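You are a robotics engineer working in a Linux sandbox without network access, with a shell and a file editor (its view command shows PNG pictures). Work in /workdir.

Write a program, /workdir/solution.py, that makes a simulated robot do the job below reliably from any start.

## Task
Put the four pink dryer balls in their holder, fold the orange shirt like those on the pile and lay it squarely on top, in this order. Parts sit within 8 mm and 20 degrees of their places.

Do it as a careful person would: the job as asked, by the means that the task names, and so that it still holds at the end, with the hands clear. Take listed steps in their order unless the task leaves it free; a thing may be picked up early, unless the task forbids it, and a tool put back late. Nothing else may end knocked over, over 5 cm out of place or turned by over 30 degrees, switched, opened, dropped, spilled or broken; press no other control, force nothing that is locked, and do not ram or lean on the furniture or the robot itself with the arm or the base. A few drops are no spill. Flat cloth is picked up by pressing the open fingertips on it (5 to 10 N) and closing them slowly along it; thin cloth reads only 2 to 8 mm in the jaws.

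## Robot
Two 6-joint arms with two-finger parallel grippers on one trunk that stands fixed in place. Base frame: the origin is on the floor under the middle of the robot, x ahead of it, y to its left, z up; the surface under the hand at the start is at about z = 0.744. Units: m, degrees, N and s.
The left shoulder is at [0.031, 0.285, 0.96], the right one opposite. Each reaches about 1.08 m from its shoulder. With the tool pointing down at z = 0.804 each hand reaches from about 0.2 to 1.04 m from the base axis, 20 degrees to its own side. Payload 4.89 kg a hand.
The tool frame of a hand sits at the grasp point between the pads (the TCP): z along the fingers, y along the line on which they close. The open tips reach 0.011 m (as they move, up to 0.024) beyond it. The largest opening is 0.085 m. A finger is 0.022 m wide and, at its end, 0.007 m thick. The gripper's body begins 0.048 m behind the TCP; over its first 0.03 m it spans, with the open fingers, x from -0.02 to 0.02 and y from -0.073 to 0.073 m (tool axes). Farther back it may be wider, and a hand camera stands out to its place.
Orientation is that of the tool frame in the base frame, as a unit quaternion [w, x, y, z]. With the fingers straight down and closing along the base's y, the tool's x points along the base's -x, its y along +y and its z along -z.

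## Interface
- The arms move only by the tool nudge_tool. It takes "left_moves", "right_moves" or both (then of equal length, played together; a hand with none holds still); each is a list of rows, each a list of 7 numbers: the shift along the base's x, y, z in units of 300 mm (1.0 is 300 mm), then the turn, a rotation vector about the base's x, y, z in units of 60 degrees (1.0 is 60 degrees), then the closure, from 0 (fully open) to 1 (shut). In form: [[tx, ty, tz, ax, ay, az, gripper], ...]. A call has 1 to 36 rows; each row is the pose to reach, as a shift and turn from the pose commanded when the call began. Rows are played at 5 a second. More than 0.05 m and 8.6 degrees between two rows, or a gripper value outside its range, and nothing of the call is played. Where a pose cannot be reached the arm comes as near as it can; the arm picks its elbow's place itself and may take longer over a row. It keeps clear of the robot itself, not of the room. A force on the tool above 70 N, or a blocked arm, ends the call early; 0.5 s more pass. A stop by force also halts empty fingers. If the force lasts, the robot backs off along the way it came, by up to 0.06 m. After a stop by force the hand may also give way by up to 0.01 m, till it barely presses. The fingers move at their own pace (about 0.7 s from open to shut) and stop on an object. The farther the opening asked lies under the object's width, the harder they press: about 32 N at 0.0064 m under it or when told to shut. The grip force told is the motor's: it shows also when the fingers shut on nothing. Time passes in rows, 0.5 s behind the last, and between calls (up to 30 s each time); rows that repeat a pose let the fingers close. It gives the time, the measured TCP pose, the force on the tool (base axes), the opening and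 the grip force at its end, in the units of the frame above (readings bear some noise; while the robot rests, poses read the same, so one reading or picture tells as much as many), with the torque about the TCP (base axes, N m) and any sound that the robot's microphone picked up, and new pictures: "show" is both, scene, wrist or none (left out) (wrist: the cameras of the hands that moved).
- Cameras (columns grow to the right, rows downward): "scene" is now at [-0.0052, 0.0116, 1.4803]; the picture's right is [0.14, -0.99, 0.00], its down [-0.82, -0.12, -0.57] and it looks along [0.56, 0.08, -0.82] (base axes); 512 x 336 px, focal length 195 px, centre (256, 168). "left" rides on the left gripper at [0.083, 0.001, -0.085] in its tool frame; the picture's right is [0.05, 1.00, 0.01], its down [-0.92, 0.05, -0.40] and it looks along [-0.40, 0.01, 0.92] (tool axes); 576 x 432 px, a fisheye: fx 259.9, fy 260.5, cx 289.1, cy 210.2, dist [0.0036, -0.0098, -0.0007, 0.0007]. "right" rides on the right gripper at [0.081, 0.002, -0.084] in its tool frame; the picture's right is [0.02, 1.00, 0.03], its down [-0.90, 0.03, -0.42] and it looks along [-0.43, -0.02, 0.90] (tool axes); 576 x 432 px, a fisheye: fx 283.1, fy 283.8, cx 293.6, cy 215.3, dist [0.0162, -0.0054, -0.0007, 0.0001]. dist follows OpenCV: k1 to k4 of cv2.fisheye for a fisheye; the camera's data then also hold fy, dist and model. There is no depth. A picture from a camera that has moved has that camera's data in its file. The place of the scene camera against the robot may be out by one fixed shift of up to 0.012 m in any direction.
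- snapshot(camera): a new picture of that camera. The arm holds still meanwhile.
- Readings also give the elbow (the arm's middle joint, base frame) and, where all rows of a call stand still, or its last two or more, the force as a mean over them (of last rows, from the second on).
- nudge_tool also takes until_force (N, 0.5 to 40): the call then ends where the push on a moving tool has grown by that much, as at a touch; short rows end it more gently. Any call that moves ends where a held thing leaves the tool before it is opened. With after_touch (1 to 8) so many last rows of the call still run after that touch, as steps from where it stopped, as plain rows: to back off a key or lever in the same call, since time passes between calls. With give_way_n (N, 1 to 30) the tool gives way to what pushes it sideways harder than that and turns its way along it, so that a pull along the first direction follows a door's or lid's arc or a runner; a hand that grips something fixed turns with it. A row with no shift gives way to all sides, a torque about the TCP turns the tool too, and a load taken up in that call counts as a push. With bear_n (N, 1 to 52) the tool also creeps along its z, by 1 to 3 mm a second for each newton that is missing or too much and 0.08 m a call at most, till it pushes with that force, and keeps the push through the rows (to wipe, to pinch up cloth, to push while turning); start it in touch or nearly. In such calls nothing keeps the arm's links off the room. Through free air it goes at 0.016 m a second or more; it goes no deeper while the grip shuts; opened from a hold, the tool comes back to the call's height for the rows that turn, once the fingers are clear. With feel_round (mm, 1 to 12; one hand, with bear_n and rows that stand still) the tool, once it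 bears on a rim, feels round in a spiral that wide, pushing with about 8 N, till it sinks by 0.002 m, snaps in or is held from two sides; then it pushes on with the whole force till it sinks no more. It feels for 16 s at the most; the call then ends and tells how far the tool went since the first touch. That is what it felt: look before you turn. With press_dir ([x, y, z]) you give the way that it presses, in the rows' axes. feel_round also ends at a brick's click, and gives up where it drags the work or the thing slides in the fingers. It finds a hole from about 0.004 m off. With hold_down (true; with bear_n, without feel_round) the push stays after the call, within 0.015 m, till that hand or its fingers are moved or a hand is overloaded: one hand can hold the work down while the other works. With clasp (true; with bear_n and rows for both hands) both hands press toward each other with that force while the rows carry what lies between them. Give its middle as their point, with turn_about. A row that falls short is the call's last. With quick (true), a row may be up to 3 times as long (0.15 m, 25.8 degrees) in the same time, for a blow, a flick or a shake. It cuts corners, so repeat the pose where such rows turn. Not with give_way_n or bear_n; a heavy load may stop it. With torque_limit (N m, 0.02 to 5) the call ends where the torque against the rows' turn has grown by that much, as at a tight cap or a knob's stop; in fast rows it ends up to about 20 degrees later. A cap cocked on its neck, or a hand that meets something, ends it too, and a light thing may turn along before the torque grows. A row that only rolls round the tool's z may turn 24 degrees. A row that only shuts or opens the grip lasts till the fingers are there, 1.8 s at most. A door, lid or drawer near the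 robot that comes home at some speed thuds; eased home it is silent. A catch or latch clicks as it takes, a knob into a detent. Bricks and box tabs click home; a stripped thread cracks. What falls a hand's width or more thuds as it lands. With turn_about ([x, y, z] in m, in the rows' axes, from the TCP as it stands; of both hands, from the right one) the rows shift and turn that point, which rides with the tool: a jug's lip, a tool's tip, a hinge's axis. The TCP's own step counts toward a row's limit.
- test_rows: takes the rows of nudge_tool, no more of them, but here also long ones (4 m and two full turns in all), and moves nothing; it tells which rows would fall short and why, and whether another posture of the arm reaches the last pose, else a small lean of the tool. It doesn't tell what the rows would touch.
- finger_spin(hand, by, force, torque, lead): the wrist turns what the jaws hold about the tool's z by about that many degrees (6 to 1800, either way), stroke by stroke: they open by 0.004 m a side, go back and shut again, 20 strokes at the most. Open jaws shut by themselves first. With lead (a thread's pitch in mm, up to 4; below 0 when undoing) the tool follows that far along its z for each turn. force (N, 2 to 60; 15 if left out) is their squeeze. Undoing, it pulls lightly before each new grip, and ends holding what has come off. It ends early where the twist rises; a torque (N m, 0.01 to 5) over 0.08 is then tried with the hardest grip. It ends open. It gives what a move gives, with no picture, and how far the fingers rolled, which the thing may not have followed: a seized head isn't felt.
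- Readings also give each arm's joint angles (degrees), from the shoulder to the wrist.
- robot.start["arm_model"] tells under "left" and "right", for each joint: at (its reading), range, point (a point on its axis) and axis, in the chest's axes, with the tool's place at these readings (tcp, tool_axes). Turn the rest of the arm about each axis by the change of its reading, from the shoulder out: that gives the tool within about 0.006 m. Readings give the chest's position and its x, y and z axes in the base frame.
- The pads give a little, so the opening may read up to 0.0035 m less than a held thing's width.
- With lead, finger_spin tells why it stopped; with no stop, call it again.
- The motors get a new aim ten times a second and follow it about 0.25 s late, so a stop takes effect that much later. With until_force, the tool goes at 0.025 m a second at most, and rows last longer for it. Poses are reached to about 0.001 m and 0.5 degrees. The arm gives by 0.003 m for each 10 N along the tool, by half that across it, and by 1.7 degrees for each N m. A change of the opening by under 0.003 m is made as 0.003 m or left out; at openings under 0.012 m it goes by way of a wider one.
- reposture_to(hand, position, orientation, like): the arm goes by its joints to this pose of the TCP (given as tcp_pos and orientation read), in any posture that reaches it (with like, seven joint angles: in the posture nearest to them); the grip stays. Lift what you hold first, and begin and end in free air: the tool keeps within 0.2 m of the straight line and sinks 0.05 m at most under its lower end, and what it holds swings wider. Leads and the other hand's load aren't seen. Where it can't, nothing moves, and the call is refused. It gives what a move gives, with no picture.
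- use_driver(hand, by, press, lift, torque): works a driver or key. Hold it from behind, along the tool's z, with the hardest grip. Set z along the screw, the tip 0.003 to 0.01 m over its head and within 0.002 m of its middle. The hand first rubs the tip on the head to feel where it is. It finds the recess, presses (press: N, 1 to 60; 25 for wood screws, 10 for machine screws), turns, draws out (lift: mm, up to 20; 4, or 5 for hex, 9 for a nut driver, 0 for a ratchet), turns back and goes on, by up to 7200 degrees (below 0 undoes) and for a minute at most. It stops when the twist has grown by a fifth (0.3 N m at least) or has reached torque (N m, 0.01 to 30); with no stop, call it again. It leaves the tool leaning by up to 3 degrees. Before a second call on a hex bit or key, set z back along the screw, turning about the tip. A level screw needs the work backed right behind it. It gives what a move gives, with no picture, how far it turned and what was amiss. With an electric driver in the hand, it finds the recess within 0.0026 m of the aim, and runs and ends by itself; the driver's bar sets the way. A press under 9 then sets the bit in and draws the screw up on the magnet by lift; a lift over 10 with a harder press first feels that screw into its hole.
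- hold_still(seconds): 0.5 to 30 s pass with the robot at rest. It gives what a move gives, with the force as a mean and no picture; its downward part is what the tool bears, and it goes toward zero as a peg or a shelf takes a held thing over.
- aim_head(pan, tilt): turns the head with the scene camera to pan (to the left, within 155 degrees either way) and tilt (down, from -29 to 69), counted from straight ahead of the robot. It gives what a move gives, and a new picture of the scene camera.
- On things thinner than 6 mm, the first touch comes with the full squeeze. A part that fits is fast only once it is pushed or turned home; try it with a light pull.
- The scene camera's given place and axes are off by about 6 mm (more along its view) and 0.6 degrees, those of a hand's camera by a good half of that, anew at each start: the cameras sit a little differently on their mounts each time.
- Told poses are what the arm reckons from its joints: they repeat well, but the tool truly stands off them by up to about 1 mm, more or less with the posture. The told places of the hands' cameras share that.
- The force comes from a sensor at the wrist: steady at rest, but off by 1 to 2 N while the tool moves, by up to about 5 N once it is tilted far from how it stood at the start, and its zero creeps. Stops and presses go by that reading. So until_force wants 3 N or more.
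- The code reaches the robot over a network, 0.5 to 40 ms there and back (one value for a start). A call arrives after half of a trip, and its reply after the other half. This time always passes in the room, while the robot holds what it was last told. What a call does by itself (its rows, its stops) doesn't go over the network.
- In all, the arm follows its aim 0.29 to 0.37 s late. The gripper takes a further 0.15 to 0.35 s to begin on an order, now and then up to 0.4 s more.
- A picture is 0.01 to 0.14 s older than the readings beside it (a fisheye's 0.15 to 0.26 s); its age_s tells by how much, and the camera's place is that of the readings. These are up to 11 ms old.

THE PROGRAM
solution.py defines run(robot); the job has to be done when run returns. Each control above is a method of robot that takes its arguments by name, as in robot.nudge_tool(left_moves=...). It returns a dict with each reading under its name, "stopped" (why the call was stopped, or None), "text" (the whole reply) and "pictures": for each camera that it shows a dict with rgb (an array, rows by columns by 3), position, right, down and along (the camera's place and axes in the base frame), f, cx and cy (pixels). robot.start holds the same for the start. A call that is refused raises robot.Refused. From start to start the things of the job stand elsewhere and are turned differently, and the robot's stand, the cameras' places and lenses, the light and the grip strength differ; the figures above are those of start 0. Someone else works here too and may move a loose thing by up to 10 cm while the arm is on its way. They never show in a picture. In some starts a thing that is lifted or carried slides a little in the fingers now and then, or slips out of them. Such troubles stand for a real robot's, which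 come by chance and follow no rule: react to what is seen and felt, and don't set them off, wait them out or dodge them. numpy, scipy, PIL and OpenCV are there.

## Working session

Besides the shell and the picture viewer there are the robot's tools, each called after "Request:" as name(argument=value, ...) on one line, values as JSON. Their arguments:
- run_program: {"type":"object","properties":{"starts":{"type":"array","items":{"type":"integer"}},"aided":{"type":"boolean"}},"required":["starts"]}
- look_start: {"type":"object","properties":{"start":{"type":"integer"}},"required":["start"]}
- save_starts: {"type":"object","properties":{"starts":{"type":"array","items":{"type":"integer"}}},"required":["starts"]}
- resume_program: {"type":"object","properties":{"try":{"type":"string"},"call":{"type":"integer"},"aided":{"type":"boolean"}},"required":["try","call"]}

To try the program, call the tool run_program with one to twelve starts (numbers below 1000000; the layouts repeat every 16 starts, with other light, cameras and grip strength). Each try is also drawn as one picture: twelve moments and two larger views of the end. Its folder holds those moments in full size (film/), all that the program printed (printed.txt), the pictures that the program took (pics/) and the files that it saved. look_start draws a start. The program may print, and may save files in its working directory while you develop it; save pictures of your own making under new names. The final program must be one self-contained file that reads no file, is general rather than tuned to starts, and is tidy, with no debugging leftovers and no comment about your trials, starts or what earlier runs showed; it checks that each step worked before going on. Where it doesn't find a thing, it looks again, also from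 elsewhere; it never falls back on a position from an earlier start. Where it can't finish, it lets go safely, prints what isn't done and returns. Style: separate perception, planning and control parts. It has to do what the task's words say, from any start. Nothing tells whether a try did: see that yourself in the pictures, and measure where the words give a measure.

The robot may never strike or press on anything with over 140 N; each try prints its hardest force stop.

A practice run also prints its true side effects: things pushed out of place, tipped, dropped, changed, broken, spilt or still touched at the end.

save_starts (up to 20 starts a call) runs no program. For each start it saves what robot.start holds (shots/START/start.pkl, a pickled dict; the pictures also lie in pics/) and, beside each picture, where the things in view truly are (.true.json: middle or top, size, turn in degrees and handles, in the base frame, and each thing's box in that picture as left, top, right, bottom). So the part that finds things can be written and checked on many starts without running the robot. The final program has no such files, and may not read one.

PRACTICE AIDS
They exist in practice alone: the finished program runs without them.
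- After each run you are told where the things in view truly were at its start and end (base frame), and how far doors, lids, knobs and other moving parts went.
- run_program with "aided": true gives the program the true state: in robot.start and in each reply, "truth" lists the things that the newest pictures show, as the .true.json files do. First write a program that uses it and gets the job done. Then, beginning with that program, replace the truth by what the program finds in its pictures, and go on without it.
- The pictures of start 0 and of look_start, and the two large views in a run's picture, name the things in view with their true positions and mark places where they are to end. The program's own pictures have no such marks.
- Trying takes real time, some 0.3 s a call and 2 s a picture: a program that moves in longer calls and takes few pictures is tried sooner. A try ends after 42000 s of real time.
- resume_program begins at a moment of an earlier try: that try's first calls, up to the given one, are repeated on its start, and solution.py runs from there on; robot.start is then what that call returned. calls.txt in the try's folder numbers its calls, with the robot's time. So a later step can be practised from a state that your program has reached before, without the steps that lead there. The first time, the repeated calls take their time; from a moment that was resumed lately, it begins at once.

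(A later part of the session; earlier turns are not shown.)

```bash
cd /workdir/dev && cat src/45_shirt.py
```

```text
class ClothHandling:
    """Pinching, carrying, releasing and looking at the shirt on the table."""

    def __init__(self, rig, scene):
        self.rig, self.scene = rig, scene
        self.yaws = {}

    def move(self, *legs):
        self._check_arrival(self.rig.move(*legs))

    def travel(self, poses, *then):
        """Take some hands to poses while an idle one waits on its own side."""
        idle = {hand: self.aside(hand) for hand in HANDS if not self.holds(hand)}
        self._check_arrival(self.rig.travel({**idle, **poses}, self.scene.clear_z, *then))

    def _check_arrival(self, arrived):
        if not arrived:
            self.rig.back_off()
            raise Setback("an arm was held up")

    def aside(self, hand):
        return Pose(np.array([0.42, 0.58 * SIDE[hand], self.scene.z + 0.3]), tool_axes(0), FULL_GAP)

    def holds(self, hand):
        return self.rig.aim[hand].gap == 0 and self.rig.gap(hand) > 0.0012

    def check_hold(self, *hands):
        if not all(self.holds(hand) for hand in hands):
            raise Setback("the shirt is not in the fingers")

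    def view(self, centre, height, slant=0.22):
        """Look down on a place with the nearer hand."""
        hand = nearer_hand(centre)
        yaw = self.scene.table.yaw / 2 if height > 0.38 else None
        self.travel({hand: viewpoint(hand, at(centre, self.scene.z), height, yaw, slant, 9)._replace(gap=FULL_GAP)},
                    pause(2))
        return self.rig.look(hand)

    def outline(self, view, centre, level):
        shape = Silhouette(view, self.scene.table, centre, self.scene.z + level)
        if shape.area < 0.002:
            raise Setback("the shirt is not where it was expected")
        self.scene.heap = shape.places.mean(0)
        return shape

    def silhouette(self, centre, height=0.46, level=0.004):
        return self.outline(self.view(centre, height), centre, level)

    def packet(self, near, level=0.0):
        """The folded shirt's silhouette and rectangle, where it lies about as the box `near`."""
        shape = self.outline(self.view(near.centre, level + 0.29, 0.05), near.centre, level + 0.014)
        return shape, shape.rectangle(near.yaw)

    def look_at_pile(self):
        scene = self.scene
        for height in (0.33, 0.45, 0.3, 0.36, 0.27):
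            pile = find_top_shirt(self.view(scene.pile.centre, height, 0.05), scene.table, scene.pile.centre)
            if pile is not None:
                shift, scene.pile = distance(pile.centre, scene.pile.centre), pile
                if shift < 0.03:
                    return pile
        raise Stuck("the top shirt of the pile is not to be seen")

    def pinch(self, spots, gap=0.04):
        """Press the open fingertips on the cloth and shut them along it.

        A spot is a place, a yaw and, if the hand is to turn far afterwards, that swing.
        """
        z = self.scene.z
        rots = {hand: level_jaws(hand, at(spot[0], z), nearest_yaw(hand, *spot), gap).rot
                for hand, spot in spots.items()}

        def poses(hands, height, opening):
            return {hand: tips_pose(at(spots[hand][0], z + height), rots[hand], opening) for hand in hands}

        self.yaws.update({hand: yaw_of(rot[:, 1]) - 90 for hand, rot in rots.items()})
        self.travel(poses(spots, 0.04, gap), Leg(poses(spots, 0.0005, gap), 0.07), pause(1),
                    Leg(poses(spots, 0.001, 0.0), rows=3))
        empty = [hand for hand in spots if not self.holds(hand)]
        if empty:
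            self.move(Leg(poses(empty, 0.025, 0.0), SLOW), Leg({hand: Pose(gap=gap + 0.02) for hand in empty}),
                      Leg(poses(empty, -0.0005, gap + 0.02), 0.05), pause(1), Leg(poses(empty, 0.0, 0.0), rows=6))
        self.check_hold(*spots)

    def scoop(self, grips, frame, rots, gaps):
        """Work one fingertip of each hand under an edge, up to its grip, while the jaws close in steps."""
        def poses(share, height, gap):
            return {hand: lower_tip_pose(grip.tip(frame, self.scene.z + height, share * (grip.depth + 0.008)),
                                         rots[hand], gap) for hand, grip in grips.items()}

        self.travel(poses(1, 0.04, gaps[0]), Leg(poses(1, 0.0, gaps[0]), 0.07))
        for share, gap in zip(np.linspace(1, 0, len(gaps))[1:], gaps[1:]):
            self.move(Leg({hand: Pose(gap=gap) for hand in grips}), Leg(poses(share, 0.0, gap), 0.05))
        self.move(Leg({hand: Pose(gap=0.0) for hand in grips}))
        self.check_hold(*grips)

    def press(self, strokes, yaw, gap, level):
        """Bring the fingertips down to a level at the start of each stroke and draw them to its end."""
        hand, z = nearer_hand(*strokes[0]), self.scene.z + level
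        rot = level_jaws(hand, at(strokes[0][0], z), nearest_yaw(hand, strokes[0][0], yaw), gap).rot
        legs = []
        for start, end in strokes:
            above, down, across, away = ({hand: tips_pose(at(place, z + height), rot, gap)} for place, height
                                         in ((start, 0.048), (start, 0.0), (end, 0.0), (end, 0.048)))
            legs += [Leg(above), Leg(down, 0.08), pause(1), Leg(across, 0.04, eased=True), Leg(away, 0.12)]
        self.travel(legs[0].poses, *legs[1:])

    def held(self, hand, place, height, swing=0.0):
        """The pose that brings what a hand pinches over a place, turned by `swing`."""
        return leaned(hand, at(place, self.scene.z + height), tool_axes(self.yaws[hand] + swing))

    def release(self, hands, gap=0.04, rows=1):
        aim = self.rig.aim
        opened = {hand: Pose(aim[hand].pos + (tip_reach(0) - tip_reach(gap)) * aim[hand].rot[:, 2], gap=gap)
                  for hand in hands}
        self.move(Leg(opened, rows=rows), pause(1),
                  Leg({hand: Pose(aim[hand].pos - 0.04 * aim[hand].rot[:, 2] + 0.02 * UP) for hand in hands}))

    def put_down(self):
        """Let go of the shirt, low over the open part of the table, and draw the hands back."""
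        rig, scene = self.rig, self.scene
        for hand in sorted(HANDS, key=lambda hand: (self.holds(hand), rig.tips(hand)[2])):
            if self.holds(hand) and not self.holds(OTHER[hand]) and rig.tips(hand)[2] > scene.z + 0.05:
                spot = plan_fold_frame(scene.table, scene.room).origin
                low = level_jaws(hand, at(spot, scene.z + 0.06), outward_yaw(hand, spot), 0.0)
                rig.travel({OTHER[hand]: self.aside(OTHER[hand])}, scene.clear_z)
                rig.travel({hand: low}, np.clip(rig.aim[hand].pos[2], scene.z + 0.35, scene.z + 0.55))
            here = rig.aim[hand]
            rig.move(Leg({hand: Pose(gap=max(here.gap, 0.04))}), pause(1),
                     Leg({hand: Pose(here.pos + 0.04 * UP - 0.06 * here.rot[:, 2])}, SLOW))


class Unfolding(ClothHandling):
    """Turns the shirt, however it lies, into one that lies flat on its front with its sleeves spread."""

    CUFF_TO_CUFF = 0.76
    hold_bearing, began_at_hem = 0.0, False

    def run(self):
        """Returns the silhouette and the axes of the flat shirt."""
        goal = plan_fold_frame(self.scene.table, self.scene.room)
        shape = self._find_shirt()
        hem = find_hem(shape, goal.yaw)
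        self.began_at_hem = not self.began_at_hem and hem_lies_free(shape, hem, self.scene.room)
        if not self.began_at_hem:
            self._take_body(shape)
            shape, hem = self._lay_by_cuffs("left", 0.6)
        for _ in range(3):
            shape, frame = self._spread_sleeves(*self._lay_by_hem(shape, hem, goal))
            if not shows_front(self.view(frame.to_base([0, -0.14]), 0.19, 0.05), self.scene.table, frame):
                return shape, frame
            cuffs = {hand: find_cuff(shape, frame, -SIDE[hand]) for hand in HANDS}
            hand = "left" if reach_cost("left", cuffs["left"][0]) < 0.17 else "right"
            self.pinch({hand: cuffs[hand]}, 0.06)
            shape, hem = self._lay_by_cuffs(hand, 0.8)
        raise Setback("the shirt does not come to lie on its front")

    def _find_shirt(self):
        scene = self.scene
        for lookout in range(len(scene.LOOKOUTS) + 2):
            shape = Silhouette(self.view(scene.heap, 0.42), scene.table, scene.heap, scene.z + 0.004)
            if shape.area > 0.012:
                shift, scene.heap = distance(scene.heap, shape.places.mean(0)), shape.places.mean(0)
                if shift < 0.08:
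                    return shape
            else:
                sightings = (find_heap(view, scene.WORKSPACE, scene.z) for view in scene.overview(lookout))
                scene.heap = next((place for place in sightings if place is not None), scene.heap)
        raise Stuck("the orange shirt is not to be seen on the table")

    def _take_body(self, shape):
        """Get the shirt's body into the left hand, by another part of it each time."""
        scene = self.scene
        if reach_cost("left", scene.heap) > 0.1:
            self._take_body_with("right", shape)
            self._hang(Trail(0.0, "right", plan_fold_frame(scene.table, scene.room).origin, None), 0.6)
            self.put_down()
            shape = self._find_shirt()
        self._take_body_with("left", shape)

    def _take_body_with(self, hand, shape):
        self.hold_bearing += 137.5
        spot = find_body_hold(shape, self.scene.room, self.hold_bearing)
        heights = (0.009, 0.003) if spot is None else (0.028,) if shape.area < 0.06 else ()
        if any(self._grab_heap(hand, height) for height in heights):
            return
        if spot is None:
            raise Setback("the shirt was not caught")
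        self.pinch({hand: (spot, outward_yaw(hand, spot))})

    def _grab_heap(self, hand, height):
        """Take hold of the top of the crumpled shirt, after a last look from close by."""
        scene = self.scene
        for _ in range(4):
            spot, ground = scene.heap, scene.ground(scene.heap, 0.04)
            low = level_jaws(hand, at(spot, ground + height), outward_yaw(hand, spot), 0.05)
            self.travel({hand: Pose(low.pos - 0.13 * low.rot[:, 2], low.rot, FULL_GAP)}, pause(2))
            self.outline(self.rig.look(hand), spot, ground - scene.z + 0.03)
            if distance(spot, scene.heap) < 0.035:
                break
        self.move(Leg({hand: low._replace(pos=low.pos + 0.06 * UP)}), Leg({hand: low}, SLOW),
                  Leg({hand: Pose(gap=0.0)}))
        return self.holds(hand)

    def _take_cuffs(self, holder, first_height):
        """Get one cuff into each hand: the lowest point of a hanging shirt is a cuff."""
        scene = self.scene
        trail = plan_trail(scene.table, scene.room, holder)
        self.rig.face(at(trail.start, scene.z + 0.2))
        for height in (first_height, 0.8, 0.8):
            self._hang(trail, height)
            length = hanging_length(self.rig.look("scene"), at(trail.start, scene.z + height), scene.z)
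            if length > 0.62:
                return self._take_lowest_point(trail, self.CUFF_TO_CUFF, OTHER[holder])
            self._take_lowest_point(trail, length, holder)
        raise Setback("no cuff came to hang lowest")

    def _hang(self, trail, height):
        """Lift the shirt over the start of the trail, straight up at first where other things are near."""
        holder, here = trail.holder, self.rig.aim[trail.holder].pos[:2]
        self.yaws[holder] = outward_yaw(holder, trail.start)
        first = here if self.scene.room(here) < 0.06 else (here + trail.start) / 2
        self.move(Leg({holder: self.held(holder, first, 0.38), OTHER[holder]: self.aside(OTHER[holder])}, BRISK),
                  Leg({holder: self.held(holder, trail.start, height - 0.08)}, BRISK),
                  Leg({holder: self.held(holder, trail.start, height)}), pause(2))
        self.scene.heap = trail.start
        self.check_hold(holder)

    def _take_lowest_point(self, trail, length, taker):
        """Trail the hanging shirt's tip out on the table and pinch it with `taker`."""
        scene, holder = self.scene, trail.holder
        if taker == holder:
            low = self.held(holder, trail.end, 0.07)
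        else:
            low = self.held(holder, 0.85 * trail.end + 0.15 * trail.start, length - 0.24)
        self.move(Leg({holder: self.held(holder, trail.start, max(length, 0.2) + 0.02)}, BRISK),
                  Leg({holder: low}, 0.35, eased=True))
        self.check_hold(holder)
        if taker == holder:
            self.release([holder], 0.07)
        spot = 0.8 * trail.start + 0.2 * trail.end
        watch = viewpoint(taker, at(spot if taker == holder else trail.start, scene.z), 0.27, scene.table.yaw)
        self.move(Leg({taker: watch._replace(gap=FULL_GAP)}, BRISK), pause(1))
        shape = self.outline(self.rig.look(taker), spot, 0.006)
        self.pinch({taker: shape.far_end(trail.end + 0.6 * unit(trail.end - trail.start))}, 0.06)

    def _pair(self, frame):
        """A function that gives both hands' poses for what they hold, at (u, v) and its mirror."""
        swing = wrap(frame.yaw + 90 - yaw_of(self.rig.tips("left") - self.rig.tips("right")))
        return lambda u, v, height: {hand: self.held(hand, frame.to_base([SIDE[hand] * u, v]), height, swing)
                                     for hand in HANDS}

    def _lay_by_cuffs(self, holder, first_height):
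        """Stretch the shirt between its cuffs and draw it onto the table, so that its hem lies free."""
        rig, scene = self.rig, self.scene
        self._take_cuffs(holder, first_height)
        frame = plan_cuff_frame(scene.table, scene.room)
        both = self._pair(frame)
        raised = {hand: Pose(at(pose.pos, max(pose.pos[2], scene.z + 0.2))) for hand, pose in rig.aim.items()}
        self.move(Leg(raised, 0.3), Leg(both(0.31, 0.2, 0.31), 0.3))
        rig.move(Leg(both(0.39, 0.2, 0.31), 0.025), until_force=3)
        self.check_hold(*HANDS)
        half = distance(rig.tips("left"), rig.tips("right")) / 2 - 0.008
        self.move(Leg(both(half, 0.3, 0.26)), pause(2), Leg(both(half, 0.07, 0.04)), Leg(both(half, 0, 0.012), 0.15))
        self.release(HANDS)
        shape = self.silhouette(frame.to_base([0, 0.1]), 0.4)
        hem = find_hem(shape, frame.yaw)
        if not hem_lies_free(shape, hem, scene.room):
            raise Setback("the hem does not lie free")
        return shape, hem

    def _lay_by_hem(self, shape, hem, goal):
        """Hang the shirt from the corners of its hem and draw it out on the table, collar first."""
        corners = {hand: find_hem_corner(shape, hem, SIDE[hand], 0.012) for hand in HANDS}
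        self.pinch({hand: (corners[hand], hem.yaw) for hand in HANDS}, 0.03)
        half = distance(*corners.values()) / 2 - 0.005
        here, there = self._pair(Frame(hem.origin, hem.yaw)), self._pair(goal)
        self.move(Leg(here(half, 0.17, 0.1)), Leg(here(half, 0.14, 0.42), 0.3), Leg(there(half, -0.1, 0.52)),
                  Leg(there(half, -0.33, 0.49)), pause(2))
        self.check_hold(*HANDS)
        descent = ((-0.33, 0.44), (-0.28, 0.375), (-0.14, 0.32), (0.12, 0.045))
        self.move(*[Leg(there(half, v, height)) for v, height in descent],
                  Leg(there(half, 0.175, 0.012), 0.15), Leg(there(half, 0.185, 0.002), SLOW))
        self.release(HANDS, 0.03, 3)
        return self._flat_shirt(goal.to_base([0, -0.04]), goal.yaw)

    def _flat_shirt(self, centre, yaw, least_scale=0.93):
        shape = self.silhouette(centre)
        frame = find_body(shape, yaw)
        if frame is None or frame.scale < least_scale:
            raise Setback("the shirt does not lie flat")
        return shape, frame

    def _spread_sleeves(self, shape, frame):
        """Lay both sleeves out to the sides, and stroke out a pleat that this leaves across the back."""
        full_scale = frame.scale
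        for _ in range(3):
            cuffs = {hand: find_cuff(shape, frame, SIDE[hand])
                     for hand in HANDS if not sleeve_spread(shape, frame, SIDE[hand])}
            if not cuffs or any(distance(frame.to_local(place), (0, 0.1)) < 0.285 for place, _ in cuffs.values()):
                break
            self._swing_out(shape, frame, cuffs)
            shape, frame = self._flat_shirt(frame.to_base([0, -0.02]), frame.yaw, 0.78)
        pleat = (full_scale - frame.scale) * (HEM_CORNER[1] - NECK_POINT[1])
        if pleat > 0.01:
            yoke = frame.to_base([0, NECK_POINT[1] + 0.04])
            self.press([(yoke, yoke - pleat * heading(frame.yaw))], frame.yaw, 0.07, 0.0005)
            shape, frame = self._flat_shirt(frame.to_base([0, -0.02]), frame.yaw)
        if min(np.abs(list(shape.span(frame, -0.12, 0.04).values()))) < 0.28:
            raise Setback("the sleeves do not lie spread")
        return shape, frame

    def _swing_out(self, shape, frame, cuffs):
        ways = {hand: FROM_UNDER if sleeve_turned_under(shape, frame, SIDE[hand]) else FROM_OVER for hand in cuffs}
        self.pinch({hand: (*cuffs[hand], -SIDE[hand] * ways[hand].swing) for hand in cuffs})
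        paths = {hand: [self.held(hand, *step) for step in spreading_path(
            hand, frame, cuffs[hand][0], self.yaws[hand], self.scene.table, ways[hand])] for hand in cuffs}
        self.move(*[Leg(poses, 0.18) for poses in in_step(paths)])
        self.release(cuffs, 0.04, 3)


class Folding(ClothHandling):
    """Folds the flat shirt: both sides with their sleeves onto its back, then the collar to the hem."""

    SLEEVE_PINCH = 0.04
    BULGE = 0.011
    HEM_TUCK = 0.052

    def run(self, shape, frame):
        """Returns the silhouette and the rectangle of the folded shirt, its yaw toward its collar."""
        half = self.scene.pile.size.mean() / 2 - self.BULGE
        first = nearer_hand(frame.origin)
        ends = [find_sleeve_end(shape, frame, SIDE[hand]) for hand in (first, OTHER[first])]
        frame, bottom = Frame(frame.origin, frame.yaw), frame.scale * HEM_CORNER[1]
        for end in ends:
            self._fold_side(frame, end, half)
        shape = self.silhouette(frame.origin, 0.36, 0.01)
        for widest in (half + 0.014, half + 0.018):
            wide = [hand for hand, u in shape.span(frame, bottom - 0.04, bottom + 0.06).items() if abs(u) > widest]
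            for hand in wide:
                self._fold_hem_corner(frame, shape.span(frame, bottom - 0.045, bottom - 0.025)[hand], bottom - 0.035)
            if wide:
                shape = self.silhouette(frame.origin, 0.36, 0.01)
            strip = shape.rectangle(frame.yaw)
            frame, bottom = Frame(strip.centre, strip.yaw), strip.size[0] / 2
        self._fold_in_half(shape, frame, bottom)
        return self.packet(Box(frame.to_base([0, bottom / 2]), None, frame.yaw))

    def _fold_side(self, frame, sleeve_end, half):
        """Take the end of a sleeve to its mirror image, so that the side follows, and then toward the hem."""
        path = side_fold_path(frame, sleeve_end, half, self.SLEEVE_PINCH)
        hand = nearer_hand(sleeve_end, *(step[0] for step in path))
        self.pinch({hand: (sleeve_end, frame.yaw)}, self.SLEEVE_PINCH)
        self.move(*[Leg({hand: self.held(hand, *step)}, 0.2) for step in path[:5]], pause(1),
                  *[Leg({hand: self.held(hand, *step)}, 0.2) for step in path[5:]])
        self.check_hold(hand)
        self.release([hand], 0.035)

    def _fold_hem_corner(self, frame, edge, v):
        """Turn in a corner of the hem that has not followed its side."""
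        side = np.sign(edge)
        corner = frame.to_base([edge - side * 0.01, v])
        hand = nearer_hand(corner)
        self.pinch({hand: (corner, frame.yaw)}, 0.03)
        self.rig.move(*[Leg({hand: self.held(hand, frame.to_base([side * u, v]), height)}, SLOW)
                        for u, height in ((0.09, 0.02), (self.HEM_TUCK + 0.015, 0.024), (self.HEM_TUCK, 0.01))])
        self.release([hand], 0.02)

    def _fold_in_half(self, shape, frame, bottom):
        """Take both shoulders from the sides and turn them over onto the hem."""
        scene, aim = self.scene, self.rig.aim
        start, end = 0.03 - bottom, bottom - 0.032
        edges = shape.span(frame, start - 0.01, start + 0.01)
        plans = {hand: plan_half_fold(hand, frame, edges[hand] - SIDE[hand] * SHOULDER_DEPTH, start, end,
                                      scene.z, scene.ground) for hand in HANDS}
        self.scoop({hand: plans[hand].grip for hand in HANDS}, frame, {hand: plans[hand].rot for hand in HANDS},
                   (0.045, 0.028, 0.014))
        self.move(*[Leg(poses, 0.2) for poses in in_step({hand: plans[hand].path for hand in HANDS})])
        self.move(Leg({hand: Pose(gap=0.025) for hand in HANDS}),
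                  Leg({hand: Pose(aim[hand].pos - 0.05 * aim[hand].rot[:, 2]) for hand in HANDS}, SLOW))


class Stacking(ClothHandling):
    """Lays the folded shirt on the pile. It hangs from its open end on the way, which keeps it folded."""

    SIDE_YIELD, COLLAR_YIELD = 0.009, -0.006
    SCOOP_GAPS = (0.08, 0.06, 0.042, 0.024)

    def run(self, shape, packet):
        """Returns the silhouette and the rectangle of the shirt as it then lies on the pile."""
        pile = self.look_at_pile()
        v = packet.size[0] / 2 - 0.04
        edges = shape.span(Frame(packet.centre, packet.yaw), v - 0.01, v + 0.01)
        places = {hand: (edges[hand] - SIDE[hand] * SIDE_DEPTH, v) for hand in HANDS}
        if not self._carry_by_sides(places, packet, advanced(pile, self.SIDE_YIELD), PILE_HEIGHT):
            hand = nearer_hand(pile.centre)
            self._carry_by_collar(hand, self._hand_over(places, packet, hand), advanced(pile, self.COLLAR_YIELD))
        self._pat_flat(self._centre(pile))
        return self.packet(pile, PILE_HEIGHT)

    def _carry_by_sides(self, places, packet, target, level):
        """Lay the packet on a target with both hands. Returns whether both reach that far."""
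        z = self.scene.z
        carry = plan_side_carry(places, packet, z, target, z + level, self.scene.ground)
        if carry is not None:
            self.scoop(carry.grips, Frame(packet.centre, packet.yaw), carry.rots, self.SCOOP_GAPS)
            self._carry(carry)
        return carry is not None

    def _hand_over(self, places, packet, hand):
        """Lay the packet where the one hand that reaches the pile can take it."""
        scene = self.scene
        for box in islice(stopovers(scene.table, scene.room, scene.ground, packet, scene.pile, hand), 6):
            if self._carry_by_sides(places, packet, box, 0.0):
                return self.packet(box)[1]
        return packet

    def _carry_by_collar(self, hand, packet, target):
        """Lay the packet on the pile with one hand; the other props it up while a finger passes under it."""
        scene, helper, grip = self.scene, OTHER[hand], collar_grip(hand, packet)
        carry = plan_carry({hand: grip}, packet, scene.z, target, scene.z + PILE_HEIGHT, scene.ground)
        if carry is None:
            raise Setback("the arms find no way to the pile")
        prop = plan_propping(helper, packet, scene.z, scene.ground)
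        above, before, under, *narrowing = entering_poses(grip, packet, scene.z)
        self.scoop({helper: prop.grip}, Frame(packet.centre, packet.yaw), {helper: prop.raised.rot}, self.SCOOP_GAPS)
        self.move(Leg({helper: prop.raised}, SLOW))
        self.travel({hand: above}, Leg({hand: before}, 0.07))
        self.move(Leg({hand: under}, 0.06))
        self.move(Leg({helper: prop.lowered}, SLOW),
                  *[Leg({helper: pose}, speed) for pose, speed in zip(prop.leaving, (0.02, 0.06, 0.15))])
        for pose in narrowing:
            self.move(Leg({hand: Pose(gap=pose.gap)}), Leg({hand: pose}, 0.05))
        self.move(Leg({hand: Pose(gap=0.0)}))
        self.move(Leg({helper: self.aside(helper)}, BRISK))
        self._carry(carry)

    def _carry(self, carry):
        self.move(*[Leg(poses, SLOW) for poses in carry.rising])
        slack = self._pull_taut(carry.rising[-1]) if len(carry.grips) > 1 else 0.0
        self.check_hold(*carry.grips)
        crossing, laying, (opened, withdrawn, raised) = ([parted(poses, slack) for poses in steps]
                                                         for steps in (carry.crossing, carry.laying, carry.leaving))
        self.move(*[Leg(poses) for poses in crossing], pause(1))
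        self.check_hold(*carry.grips)
        self.move(*[Leg(poses, 0.08) for poses in laying])
        self.move(Leg(opened, 0.03), pause(1), Leg(withdrawn, 0.06), Leg(raised, 0.15))

    def _pull_taut(self, poses):
        """Move both hands apart till the cloth between them draws. Returns the slack that each took up."""
        self.rig.move(Leg(parted(poses, 0.011), 0.006), until_force=3)
        return np.mean([distance(self.rig.aim[hand].pos, pose.pos) for hand, pose in poses.items()]) - 0.003

    def _centre(self, pile):
        """Stroke the shirt to the middle of the pile. Returns its rectangle."""
        packet = self.packet(pile, PILE_HEIGHT)[1]
        for _ in range(2):
            stroke = plan_centring_stroke(packet, pile)
            if stroke is None:
                break
            self.press([stroke], pile.yaw + 90, 0.07, PILE_HEIGHT + 0.01)
            packet = self.packet(pile, PILE_HEIGHT)[1]
        return packet

    def _pat_flat(self, packet):
        places = Frame(packet.centre, packet.yaw).to_base(PATS)
        self.press(list(zip(places, places)), packet.yaw + 90, 0.03, PILE_HEIGHT + 0.013)
```

```bash
cd /workdir/dev && cat src/22_plan_shirt.py
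```

```text
def leaned(hand, tips, rot, gap=0.0):
    """A pose with the fingertips at `tips`, swung outward from `rot` no more than reaching needs."""
    axis = at(-left_of(heading(outward_yaw(hand, tips))), 0)
    homeward = at(unit(ARM_BASE[hand][:2] - tips[:2]), 0)
    for short in np.arange(0, 0.3, 0.02):
        for angle in range(0, int(np.interp(tips[2] - NOMINAL_TABLE_Z, (0.01, 0.25), (41, 101))), 5):
            pose = tips_pose(tips + short * homeward, turn(axis, angle) @ rot, gap)
            if reaches(hand, *pose[:2], 0.02):
                return pose
    return tips_pose(tips, rot, gap)


def tips_pose(tips, rot, gap):
    """The pose that has the lowest edge of the fingertips at the height of `tips`."""
    return Pose(tips + FINGER_WIDTH / 2 * abs(rot[2, 0]) * UP - tip_reach(gap) * rot[:, 2], rot, gap)


def level_jaws(hand, tips, yaw, gap):
    """A pose whose jaws close level, as nearly across `yaw` as reaching allows."""
    outward = outward_yaw(hand, tips)
    for share in (0.0, 0.25, 0.5, 0.75, 1.0):
        for lean in range(0, 41, 5):
            pose = tips_pose(tips, tool_axes(yaw + share * wrap(outward - yaw), lean), gap)
            if reaches(hand, *pose[:2]):
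                return pose
    return pose


def edge_axes(inward, tilt, camera_side):
    """Jaws one over the other, for an edge: the tips swing toward the yaw `inward` by `tilt`.

    The camera is to the left (`camera_side` 1) or to the right (-1) of that way.
    """
    return tool_axes(inward - 90 * camera_side, 0.0, tilt * camera_side)


def lower_tip_pose(tip, rot, gap):
    """The pose that has the outer edge of the lower fingertip at `tip`."""
    return tips_pose(tip + (gap / 2 + FINGER_THICKNESS) * np.sign(rot[2, 1]) * rot[:, 1], rot, gap)


def nearest_yaw(hand, place, yaw, swing=0.0):
    """Of the two yaws that close the jaws along the same line, the easier one to `swing` from."""
    best = outward_yaw(hand, place) - np.clip(swing / 2, -68, 68)
    return best + wrap(yaw - best, 180)


def nearer_hand(*places):
    return min(HANDS, key=lambda hand: max(distance(ARM_BASE[hand][:2], place[:2]) for place in places))


def reach_cost(hand, places, height=0.0):
    """Zero where a hand works at ease at a height over the table; steep where it cannot."""
    radius = np.linalg.norm(places - ARM_BASE[hand][:2], axis=-1)
    limit = np.interp(height, (0.0, 0.4, 0.6, 0.82), (1.04, 1.03, 0.98, 0.85))
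    return (np.maximum(radius - limit + 0.17, 0) + 20 * np.maximum(radius - limit, 0)
            + 5 * np.maximum(0.38 - radius, 0))


def crowding_cost(free, wanted):
    """Grows as cloth comes nearer than `wanted` to other things or to the table's edges."""
    return np.maximum(wanted - free, 0) + 60 * np.maximum(0.015 - free, 0)


def table_places(table, step=0.02):
    deep, aside = np.meshgrid(np.arange(0.02, table.DEPTH, step), np.arange(0.05, 1.1, step))
    return table.corner + deep.reshape(-1, 1) * table.inward + aside.reshape(-1, 1) * table.rightward


def covering(outline):
    """Places along an outline and inside it, dense enough to miss no obstacle."""
    inner = [place for place in Grid((0.0, 0.0), 0.5, 0.1).places().reshape(-1, 2)
             if cv2.pointPolygonTest(outline.astype(np.float32), tuple(place), True) > 0.02]
    return np.vstack([along([*outline, outline[0]], 0.06), inner])


Trail = namedtuple("Trail", "cost holder start end")


def plan_trail(table, room, holder, length=0.42):
    """A stroke that trails the hanging shirt's tip out on the table, toward the free hand."""
    options = []
    starts = table_places(table)
    for swing in (0, -20, 20):
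        way = SIDE[holder] * heading(table.yaw + 90 + swing)
        track = starts[:, None] + np.linspace(0, length, 7)[:, None] * way
        cost = (crowding_cost(np.minimum(room(track), table.margin(track)).min(1) - 0.11, 0.08)
                + reach_cost(holder, starts, 0.82) + reach_cost(holder, track[:, -1], 0.5)
                + 2 * reach_cost(OTHER[holder], track[:, 2]) + 0.05 * np.abs(track[:, 1, 1]) + abs(swing) / 2000)
        options.append(Trail(cost.min(), holder, *track[cost.argmin(), [0, -1]]))
    return min(options, key=lambda option: option.cost)


def plan_frame(table, room, lying, swept, wrists, grips):
    """The best axes for the shirt on the table, with its hem away from the robot.

    In those axes the outline `lying` has to be on the table, `swept` clear of other things and
    `wrists` clear of the wall; `grips` are the left hand's (u, v, height), which the right hand mirrors.
    """
    origins, options = table_places(table), []
    for swing in range(-40, 57, 6):
        frame = Frame(origins[:, None], table.yaw + swing)
        cost = (crowding_cost(room(frame.to_base(covering(swept))).min(1), 0.05)
                + 0.7 * np.maximum(0.01 - table.margin(frame.to_base(swept)), 0).sum(1)
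                + crowding_cost(table.margin(frame.to_base(lying)).min(1), 0.04)
                + 3 * crowding_cost(table.DEPTH - table.depth_of(frame.to_base(wrists)).max(1), 0.1)
                + 0.05 * np.abs(origins[:, 1]) + abs(frame.yaw) / 1500)
        for hand in HANDS:
            for u, v, height in grips:
                cost += reach_cost(hand, frame.to_base([SIDE[hand] * u, v])[:, 0], height)
        options += [(cost[index], Frame(origins[index], frame.yaw)) for index in np.argsort(cost)[:40]]

    def crossing(frame):
        return max(clash(*(arm_spheres(hand, leaned(hand, at(frame.to_base([SIDE[hand] * u, v]), table.z + height),
                                                    tool_axes(frame.yaw))) for hand in HANDS))
                   for u, v, height in grips if u > 0.1)

    return cheapest(options, lambda frame: 40 * crossing(frame))[1]


def plan_cuff_frame(table, room):
    """Where the shirt is laid while it is held by both cuffs."""
    return plan_frame(table, room, mirrored([(0.25, 0), (0.14, 0.21)]),
                      mirrored([(0.43, -0.03), (0.43, 0.16), (0.2, 0.34)]), mirrored([(0.38, 0.3)]),
                      [(0.38, 0, 0), (0.38, 0.3, 0.33), (0.11, 0.18, 0)])


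def plan_fold_frame(table, room):
    """Where the shirt is spread out and folded."""
    return plan_frame(table, room, mirrored([(0.06, -0.2), (0.16, -0.16), (0.27, -0.05), (0.27, 0.0), (0.14, 0.21)]),
                      mirrored([(0.24, -0.28), (0.39, -0.1), (0.39, 0.02), (0.2, 0.22)]), mirrored([(0.27, 0.17)]),
                      [(0.11, 0.185, 0), (0.105, -0.33, 0.49), (0.16, -0.22, 0), (0.36, -0.02, 0), (0.06, 0.17, 0)])


# How a trailing sleeve is spread: its final bearing from the armpit and the cuff's outward turn.
Spreading = namedtuple("Spreading", "bearing swing")
FROM_OVER, FROM_UNDER = Spreading(-10, 10), Spreading(-17, 220)


def spreading_path(hand, frame, cuff, yaw, table, way):
    """(place, height, swing) that take a cuff, pinched at `yaw`, out to where the sleeve lies at ease."""
    side = SIDE[hand]
    start = frame.to_local(cuff) * [side, 1] - ARMPIT
    length = distance(CUFF, ARMPIT) - 0.03
    if table.margin(cuff) < 0.035:
        length = np.clip(np.linalg.norm(start) - 0.03, 0.13, length)

    def place(share, reach):
        bearing = yaw_of(start) + share * (way.bearing - yaw_of(start))
        return frame.to_base((ARMPIT + reach * length * heading(bearing)) * [side, 1])

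    free = 152 + side * wrap(yaw - outward_yaw(hand, cuff)) + side * (
        outward_yaw(hand, cuff) - outward_yaw(hand, place(1, 1)))
    swing = -side * min(way.swing * (yaw_of(start) < -50), free)
    steps = ((0.25, 0.75, 0.08), (0.8, 0.68, 0.1), (1.0, 0.9, 0.04), (1.0, 1.0, 0.012), (1.0, 0.98, 0.003))
    return [(place(share, reach), height, swing * share) for share, reach, height in steps]


def turning_path(start, end, floor):
    """(place, height) of the arc that folds cloth over, halfway between two places."""
    middle, radius = (start + end) / 2, distance(start, end) / 2
    return [(middle + out * (start - middle), floor + up * radius)
            for out, up in ((0.94, 0.33), (0.3, 0.84), (-0.33, 0.87), (-0.82, 0.48), (-1.0, 0.05))]


# A sleeve is taken across the back to v = ACROSS_V, and then turned toward the hem about a crease
# that is given by a point and its normal.
ACROSS_V = -0.045
SLEEVE_CREASE = np.array([-0.053, -0.009]), heading(37)
SLEEVE_TURN = 68


def side_fold_path(frame, sleeve_end, half, pinch):
    """(place, height, swing) that fold a side over at `half` from the middle and lay its sleeve along it."""
    local = frame.to_local(sleeve_end)
    mirror = np.array([np.sign(local[0]), 1])
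    start = local * mirror - [pinch / 2, 0]
    straight = ARMPIT + distance(start, ARMPIT) * unit(CUFF - ARMPIT)
    across = np.array([2 * half - straight[0], ACROSS_V])
    steps = [(*step, 0.0) for step in turning_path(start, across, 0.008)]
    point, normal = SLEEVE_CREASE
    beyond = (point - across) @ normal
    if beyond > 0.035:
        steps += [(*step, -SLEEVE_TURN * share * mirror[0]) for step, share
                  in zip(turning_path(across, across + 2 * beyond * normal, 0.012), (0.1, 0.4, 0.7, 0.95, 1.0))]
    return [(frame.to_base(place * mirror), height, swing) for place, height, swing in steps]


class Grip(namedtuple("Grip", "place depth inward camera_side slew", defaults=(0.0,))):
    """A hold `depth` inside an edge of the shirt, in its axes; the fingers point `slew` off `inward`."""

    def tip(self, frame, z, short=0.0):
        """Where the fingertips are on their way in, `short` of the grip's depth."""
        way = heading(frame.yaw + self.inward + 0.7 * self.slew) / heading(0.7 * self.slew)[0]
        return at(frame.to_base(self.place) - short * (1 + abs(self.slew) / 300) * way, z)

    def axes(self, frame, tilt, droop):
        """The tool's axes, with the cloth sloping down from the fingers by `droop`."""
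        return (turn(at(-frame.axes[0], 0), droop)
                @ edge_axes(frame.yaw + self.inward + self.slew, tilt, self.camera_side))


def grip_pose(hand, grip, frame, z, gap, ground, tilt, roll=None):
    """The pose for a grip, as near to `tilt` as the arm allows.

    `roll` turns the jaws about the fingers, as far as the wrist lets it; it is given as the
    angle and the wrist's roll to be expected there.
    """
    tip = grip.tip(frame, z)

    def pose(option):
        rot = grip.axes(frame, *option)
        if roll:
            rot = rot @ turn(UP, roll[0])
            wrist = roll[1] + wrap(posture(hand, *tips_pose(tip, rot, gap)[:2]).roll - roll[1])
            rot = rot @ turn(UP, np.clip(wrist, -160, 160) - wrist)
        return lower_tip_pose(tip, rot, gap) if gap else tips_pose(tip, rot, gap)

    options = [(angle, droop) for angle in range(tilt, 27, -4) for droop in range(0, 51, 5)]
    options.sort(key=lambda option: tilt - option[0] + 0.8 * option[1])
    return easiest(hand, map(pose, options), ground)


SHOULDER_DEPTH, SIDE_DEPTH, COLLAR_DEPTH = 0.02, 0.03, 0.054


def side_grips(hand, place, slews):
    return [Grip(np.array(place), SIDE_DEPTH, -90 * SIDE[hand], -SIDE[hand], slew * SIDE[hand]) for slew in slews]


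def awkwardness(*angles):
    """What it costs, beside a strain, to be off the best angles by so much."""
    return np.sum(np.square(angles)) / 1200 ** 2


def gripping_cost(hand, grip, frame, z, ground):
    pose = grip_pose(hand, grip, frame, z, 0.024, ground, 48)
    droop, tilt = np.degrees(np.arcsin(np.abs(pose.rot[2, :2])))
    return strain(hand, pose, ground) + awkwardness(2.5 * (48 - tilt), 2.5 * droop, grip.slew)


HalfFold = namedtuple("HalfFold", "grip rot path")
SHOULDER_SPREAD = 0.007


def plan_half_fold(hand, frame, u, start, end, z, ground):
    """A grip on a shoulder and the poses that turn it over, from v = `start` to v = `end`."""
    side = SIDE[hand]

    def middle_roll(camera_side):
        rot = edge_axes(frame.yaw - 90 * side, 48, camera_side) @ turn(UP, -90 * side)
        return posture(hand, at(frame.to_base([u, 0]), z + 0.15), rot).roll

    camera_side = min((1, -1), key=lambda option: abs(middle_roll(option)) - 10 * side * option)
    slew = min(side_grips(hand, (u, end), range(0, 61, 10)),
               key=lambda grip: gripping_cost(hand, grip, frame, z + 0.02, ground)).slew

    def pose(share, rise, angle, tilt, gap=0.0):
        place = np.array([u + side * SHOULDER_SPREAD * min(2 * share, 1), start + share * (end - start)])
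        grip = Grip(place, SHOULDER_DEPTH, -90 * side, camera_side, share * slew)
        return grip_pose(hand, grip, frame, z + rise * (end - start), gap, ground, tilt,
                         roll=(-side * angle, middle_roll(camera_side) + side * (90 - angle)))

    steps = ((0.03, 0.14, 15, 40), (0.2, 0.34, 50, 44), (0.47, 0.45, 90, 48), (0.75, 0.4, 130, 48),
             (0.93, 0.21, 165, 48), (1.0, 0.085, 180, 48))
    return HalfFold(Grip(np.array([u, start]), SHOULDER_DEPTH, -90 * side, camera_side), pose(0, 0, 0, 36, 0.014).rot,
                    [pose(*step) for step in steps])


# How the held edge of a packet goes from hanging over sloping to lying: the shares of the packet's
# length by which it is back and up, and the best tilt and droop of the fingers there.
Stage = namedtuple("Stage", "back rise angles")
IN_ONE_HAND = Stage(0.8, 1.0, (60, -10)), Stage(0.15, 0.47, (60, 0))
IN_BOTH_HANDS = Stage(1.0, 1.0, (40, 30)), Stage(0.25, 0.47, (50, 20))
LYING = Stage(0.0, 0.05, (50, 0))
PACKET_HEIGHT = 0.035
SLEW_DRIFT = 0.014  # how far a packet hangs away from a hand whose fingers are fully slewed

Carry = namedtuple("Carry", "grips rots rising crossing laying leaving")


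def holding_pose(grip, packet, z, stage, angles):
    """The pose of a hand that holds a packet at a stage of laying it on a surface at height z."""
    frame, length = Frame(packet.centre, packet.yaw), grip.place[1] + packet.size[0] / 2
    tip = grip._replace(place=grip.place - [0, stage.back * length]).tip(frame, z + stage.rise * length)
    return lower_tip_pose(tip, grip.axes(frame, *angles), 0.008)._replace(gap=0.0)


def leaving_poses(grip, packet, z, rot):
    """The poses in which a hand opens and draws away from a packet that it has laid down."""
    steps = ((0.012, 0.007), (grip.depth + 0.012, 0.016), (grip.depth + 0.016, 0.07))
    return [lower_tip_pose(grip.tip(Frame(packet.centre, packet.yaw), z + rise, short), rot, 0.036)
            for short, rise in steps]


def holding_choices(hand, grip, packet, z, stage, ground, bias=0):
    """(cost, tilt and droop, the arm's spheres) for the ways in which a hand can hold the packet."""
    def below(places, radii):
        on_packet = (stage is LYING) & (box_distance(packet, places) < radii - 0.01)
        return np.maximum(ground(places, radii), on_packet * (z + PACKET_HEIGHT))

    found = []
    for angles in product(range(0, 61, 10), range(-40, 61, 10)):
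        poses = [holding_pose(grip, packet, z, stage, angles)]
        if stage is LYING:
            poses += leaving_poses(grip, packet, z, poses[0].rot)[1:]
        cost = max(strain(hand, pose, below) for pose in poses)
        if cost < BEARABLE_STRAIN:
            found.append((cost + awkwardness(*np.subtract(angles, stage.angles) - bias), angles,
                          np.vstack([arm_spheres(hand, pose) for pose in poses])))
    return found


def best_together(choices):
    """The cost and the angles of the best choice for each hand, with the arms clear of each other."""
    cost, best = cheapest(((sum(choice[0] for choice in pair), pair) for pair in product(*choices)),
                          lambda pair: clash(*(choice[2] for choice in pair)))
    return cost, best and [choice[1] for choice in best]


def grip_pairs(places, packet, z, target, target_z, ground):
    """Grips on both sides of the packet, those first that are easiest to take and to lay on the target."""
    def options(hand):
        return [(grip, gripping_cost(hand, grip, Frame(packet.centre, packet.yaw), z, ground),
                 holding_choices(hand, grip, target, target_z, LYING, ground))
                for grip in side_grips(hand, places[hand], range(-60, 61, 20))]

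    pairs = []
    for pair in product(*map(options, HANDS)):
        grips, costs, choices = zip(*pair)
        pairs.append((sum(costs) + best_together(choices)[0], dict(zip(HANDS, grips))))
    return [grips for cost, grips in sorted(pairs, key=lambda pair: pair[0]) if cost < 2 * BEARABLE_STRAIN]


def plan_carry(grips, packet, z, target, target_z, ground):
    """Poses that lift the packet till it hangs and lay it on the target; None if the arms cannot."""
    def box(share):
        return Box(packet.centre + share * (target.centre - packet.centre), packet.size,
                   packet.yaw + share * wrap(target.yaw - packet.yaw))

    def poses(share, level, stage, angles):
        return {hand: holding_pose(grips[hand], box(share), level, stage, pair) for hand, pair in zip(grips, angles)}

    hanging, sloping = IN_BOTH_HANDS if len(grips) > 1 else IN_ONE_HAND
    high, stations = max(z, target_z) + 0.025, (0.0, 0.45, 0.7, 0.85, 1.0)
    steps = [(0.0, z, sloping), *((share, high, hanging) for share in stations),
             *((1.0, target_z, stage) for stage in (hanging, sloping, LYING))]
    keys, biases = [], np.zeros((len(grips), 2))
    for share, level, stage in reversed(steps):
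        keys.insert(0, best_together([holding_choices(hand, grips[hand], box(share), level, stage, ground, bias)
                                      for hand, bias in zip(grips, biases)])[1])
        if keys[0] is None:
            return None
        biases = np.subtract(keys[0], stage.angles) / 2
    shares = (1 - np.cos(np.linspace(0, np.pi, int(distance(packet.centre, target.centre) / 0.018) + 6))) / 2
    crossing = [poses(share, high, hanging, interp1d(stations, keys[1:-3], axis=0)(share)) for share in shares[1:]]
    solved = [poses(*step, angles) for step, angles in zip(steps, keys)]
    rising, laying = solved[:2], solved[-3:]
    leaving = in_step({hand: leaving_poses(grips[hand], target, target_z, laying[-1][hand].rot) for hand in grips})
    taking = {hand: grip_pose(hand, grip, Frame(packet.centre, packet.yaw), z, 0.024, ground, 48)
              for hand, grip in grips.items()}
    between = [{hand: halfway(a[hand], b[hand]) for hand in grips} for a, b in zip(solved, solved[1:])]
    if any(joint_strain(step, ground) > BEARABLE_STRAIN for step in (taking, *solved, *between, *crossing, *leaving)):
        return None
    return Carry(grips, {hand: pose.rot for hand, pose in taking.items()}, rising, crossing, laying, leaving)


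def plan_side_carry(places, packet, z, target, target_z, ground):
    """The best carry with one hand at each of two places; None if there is none."""
    for grips in grip_pairs(places, packet, z, target, target_z, ground)[:12]:
        drift = SLEW_DRIFT * sum(SIDE[hand] * (grip.slew / 60) ** 2 for hand, grip in grips.items())
        aim = target._replace(centre=Frame(target.centre, target.yaw).to_base([drift, 0]))
        carry = plan_carry(grips, packet, z, aim, target_z, ground)
        if carry is not None:
            return carry
    return None


def parted(poses, by):
    """Poses with each hand's fingertips moved so far from the middle between them."""
    tips = {hand: (pose.pos + tip_reach(pose.gap) * pose.rot[:, 2])[:2] for hand, pose in poses.items()}
    middle = np.mean(list(tips.values()), axis=0)
    return {hand: pose._replace(pos=pose.pos + by * at(unit(tips[hand] - middle), 0)) for hand, pose in poses.items()}


def collar_grip(hand, packet):
    """A grip on the middle of the collar's edge, with the camera away from the other hand."""
    return Grip(np.array([0.0, packet.size[0] / 2 - COLLAR_DEPTH]), COLLAR_DEPTH, 180.0, -SIDE[hand])


def entering_poses(grip, packet, z):
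    """The poses in which a hand comes down before the packet, reaches under it and narrows its jaws."""
    frame, before = Frame(packet.centre, packet.yaw), grip.depth + 0.01
    steps = ((before, 0.04, FULL_GAP, 52), (before, 0.001, FULL_GAP, 52), (0.0, 0.001, FULL_GAP, 52),
             (0.0, 0.001, 0.06, 50), (0.0, 0.001, 0.03, 48))
    return [lower_tip_pose(grip.tip(frame, z + height, short), grip.axes(frame, tilt, 0), gap)
            for short, height, gap, tilt in steps]


Propping = namedtuple("Propping", "grip raised lowered leaving")


def plan_propping(hand, packet, z, ground):
    """A grip on a hand's own side of the packet, and the poses that hold that side up and set it down again."""
    frame = Frame(packet.centre, packet.yaw)
    place = SIDE[hand] * (packet.size[1] / 2 - SIDE_DEPTH), packet.size[0] / 2 - 0.045
    grip = min(side_grips(hand, place, range(-20, 61, 20)),
               key=lambda option: gripping_cost(hand, option, frame, z, ground))
    rot = grip_pose(hand, grip, frame, z, 0.024, ground, 48).rot
    raised, lowered = (lower_tip_pose(grip.tip(frame, z + height, short), rot, 0.008)._replace(gap=0.0)
                       for height, short in ((0.05, -0.006), (0.008, 0.0)))
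    return Propping(grip, raised, lowered, leaving_poses(grip, packet, z, rot))


def stopovers(table, room, ground, packet, target, hand):
    """Free places on the table from which `hand` can take the packet by its collar, the best first."""
    places = table_places(table, 0.05)
    places = places[(room(places) > 0.17) & (table.margin(places) > 0.13)]
    for place in sorted(places, key=lambda place: distance(place, packet.centre)):
        box = Box(place, packet.size, packet.yaw + wrap(target.yaw - packet.yaw) / 2)
        if all(strain(hand, pose, ground) == 0 for pose in entering_poses(collar_grip(hand, box), box, table.z)):
            yield box


# Where a packet is thickest, in its own axes.
PATS = np.vstack([mirrored([(0.045, 0.015), (0.052, -0.04), (0.018, -0.042)]), [(0.0, -0.015)]])


def plan_centring_stroke(packet, pile):
    """A stroke on the packet's leading side that draws it sideways to the pile's middle; None if it is there."""
    frame = Frame(pile.centre, pile.yaw)
    u, v = frame.to_local(packet.centre)
    if abs(u) < 0.009:
        return None
    reach = np.array([0.04, 0.04 + min(1.4 * abs(u) + 0.004, 0.03)])
    return frame.to_base(np.c_[u - np.sign(u) * reach, [v - 0.01] * 2])
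```

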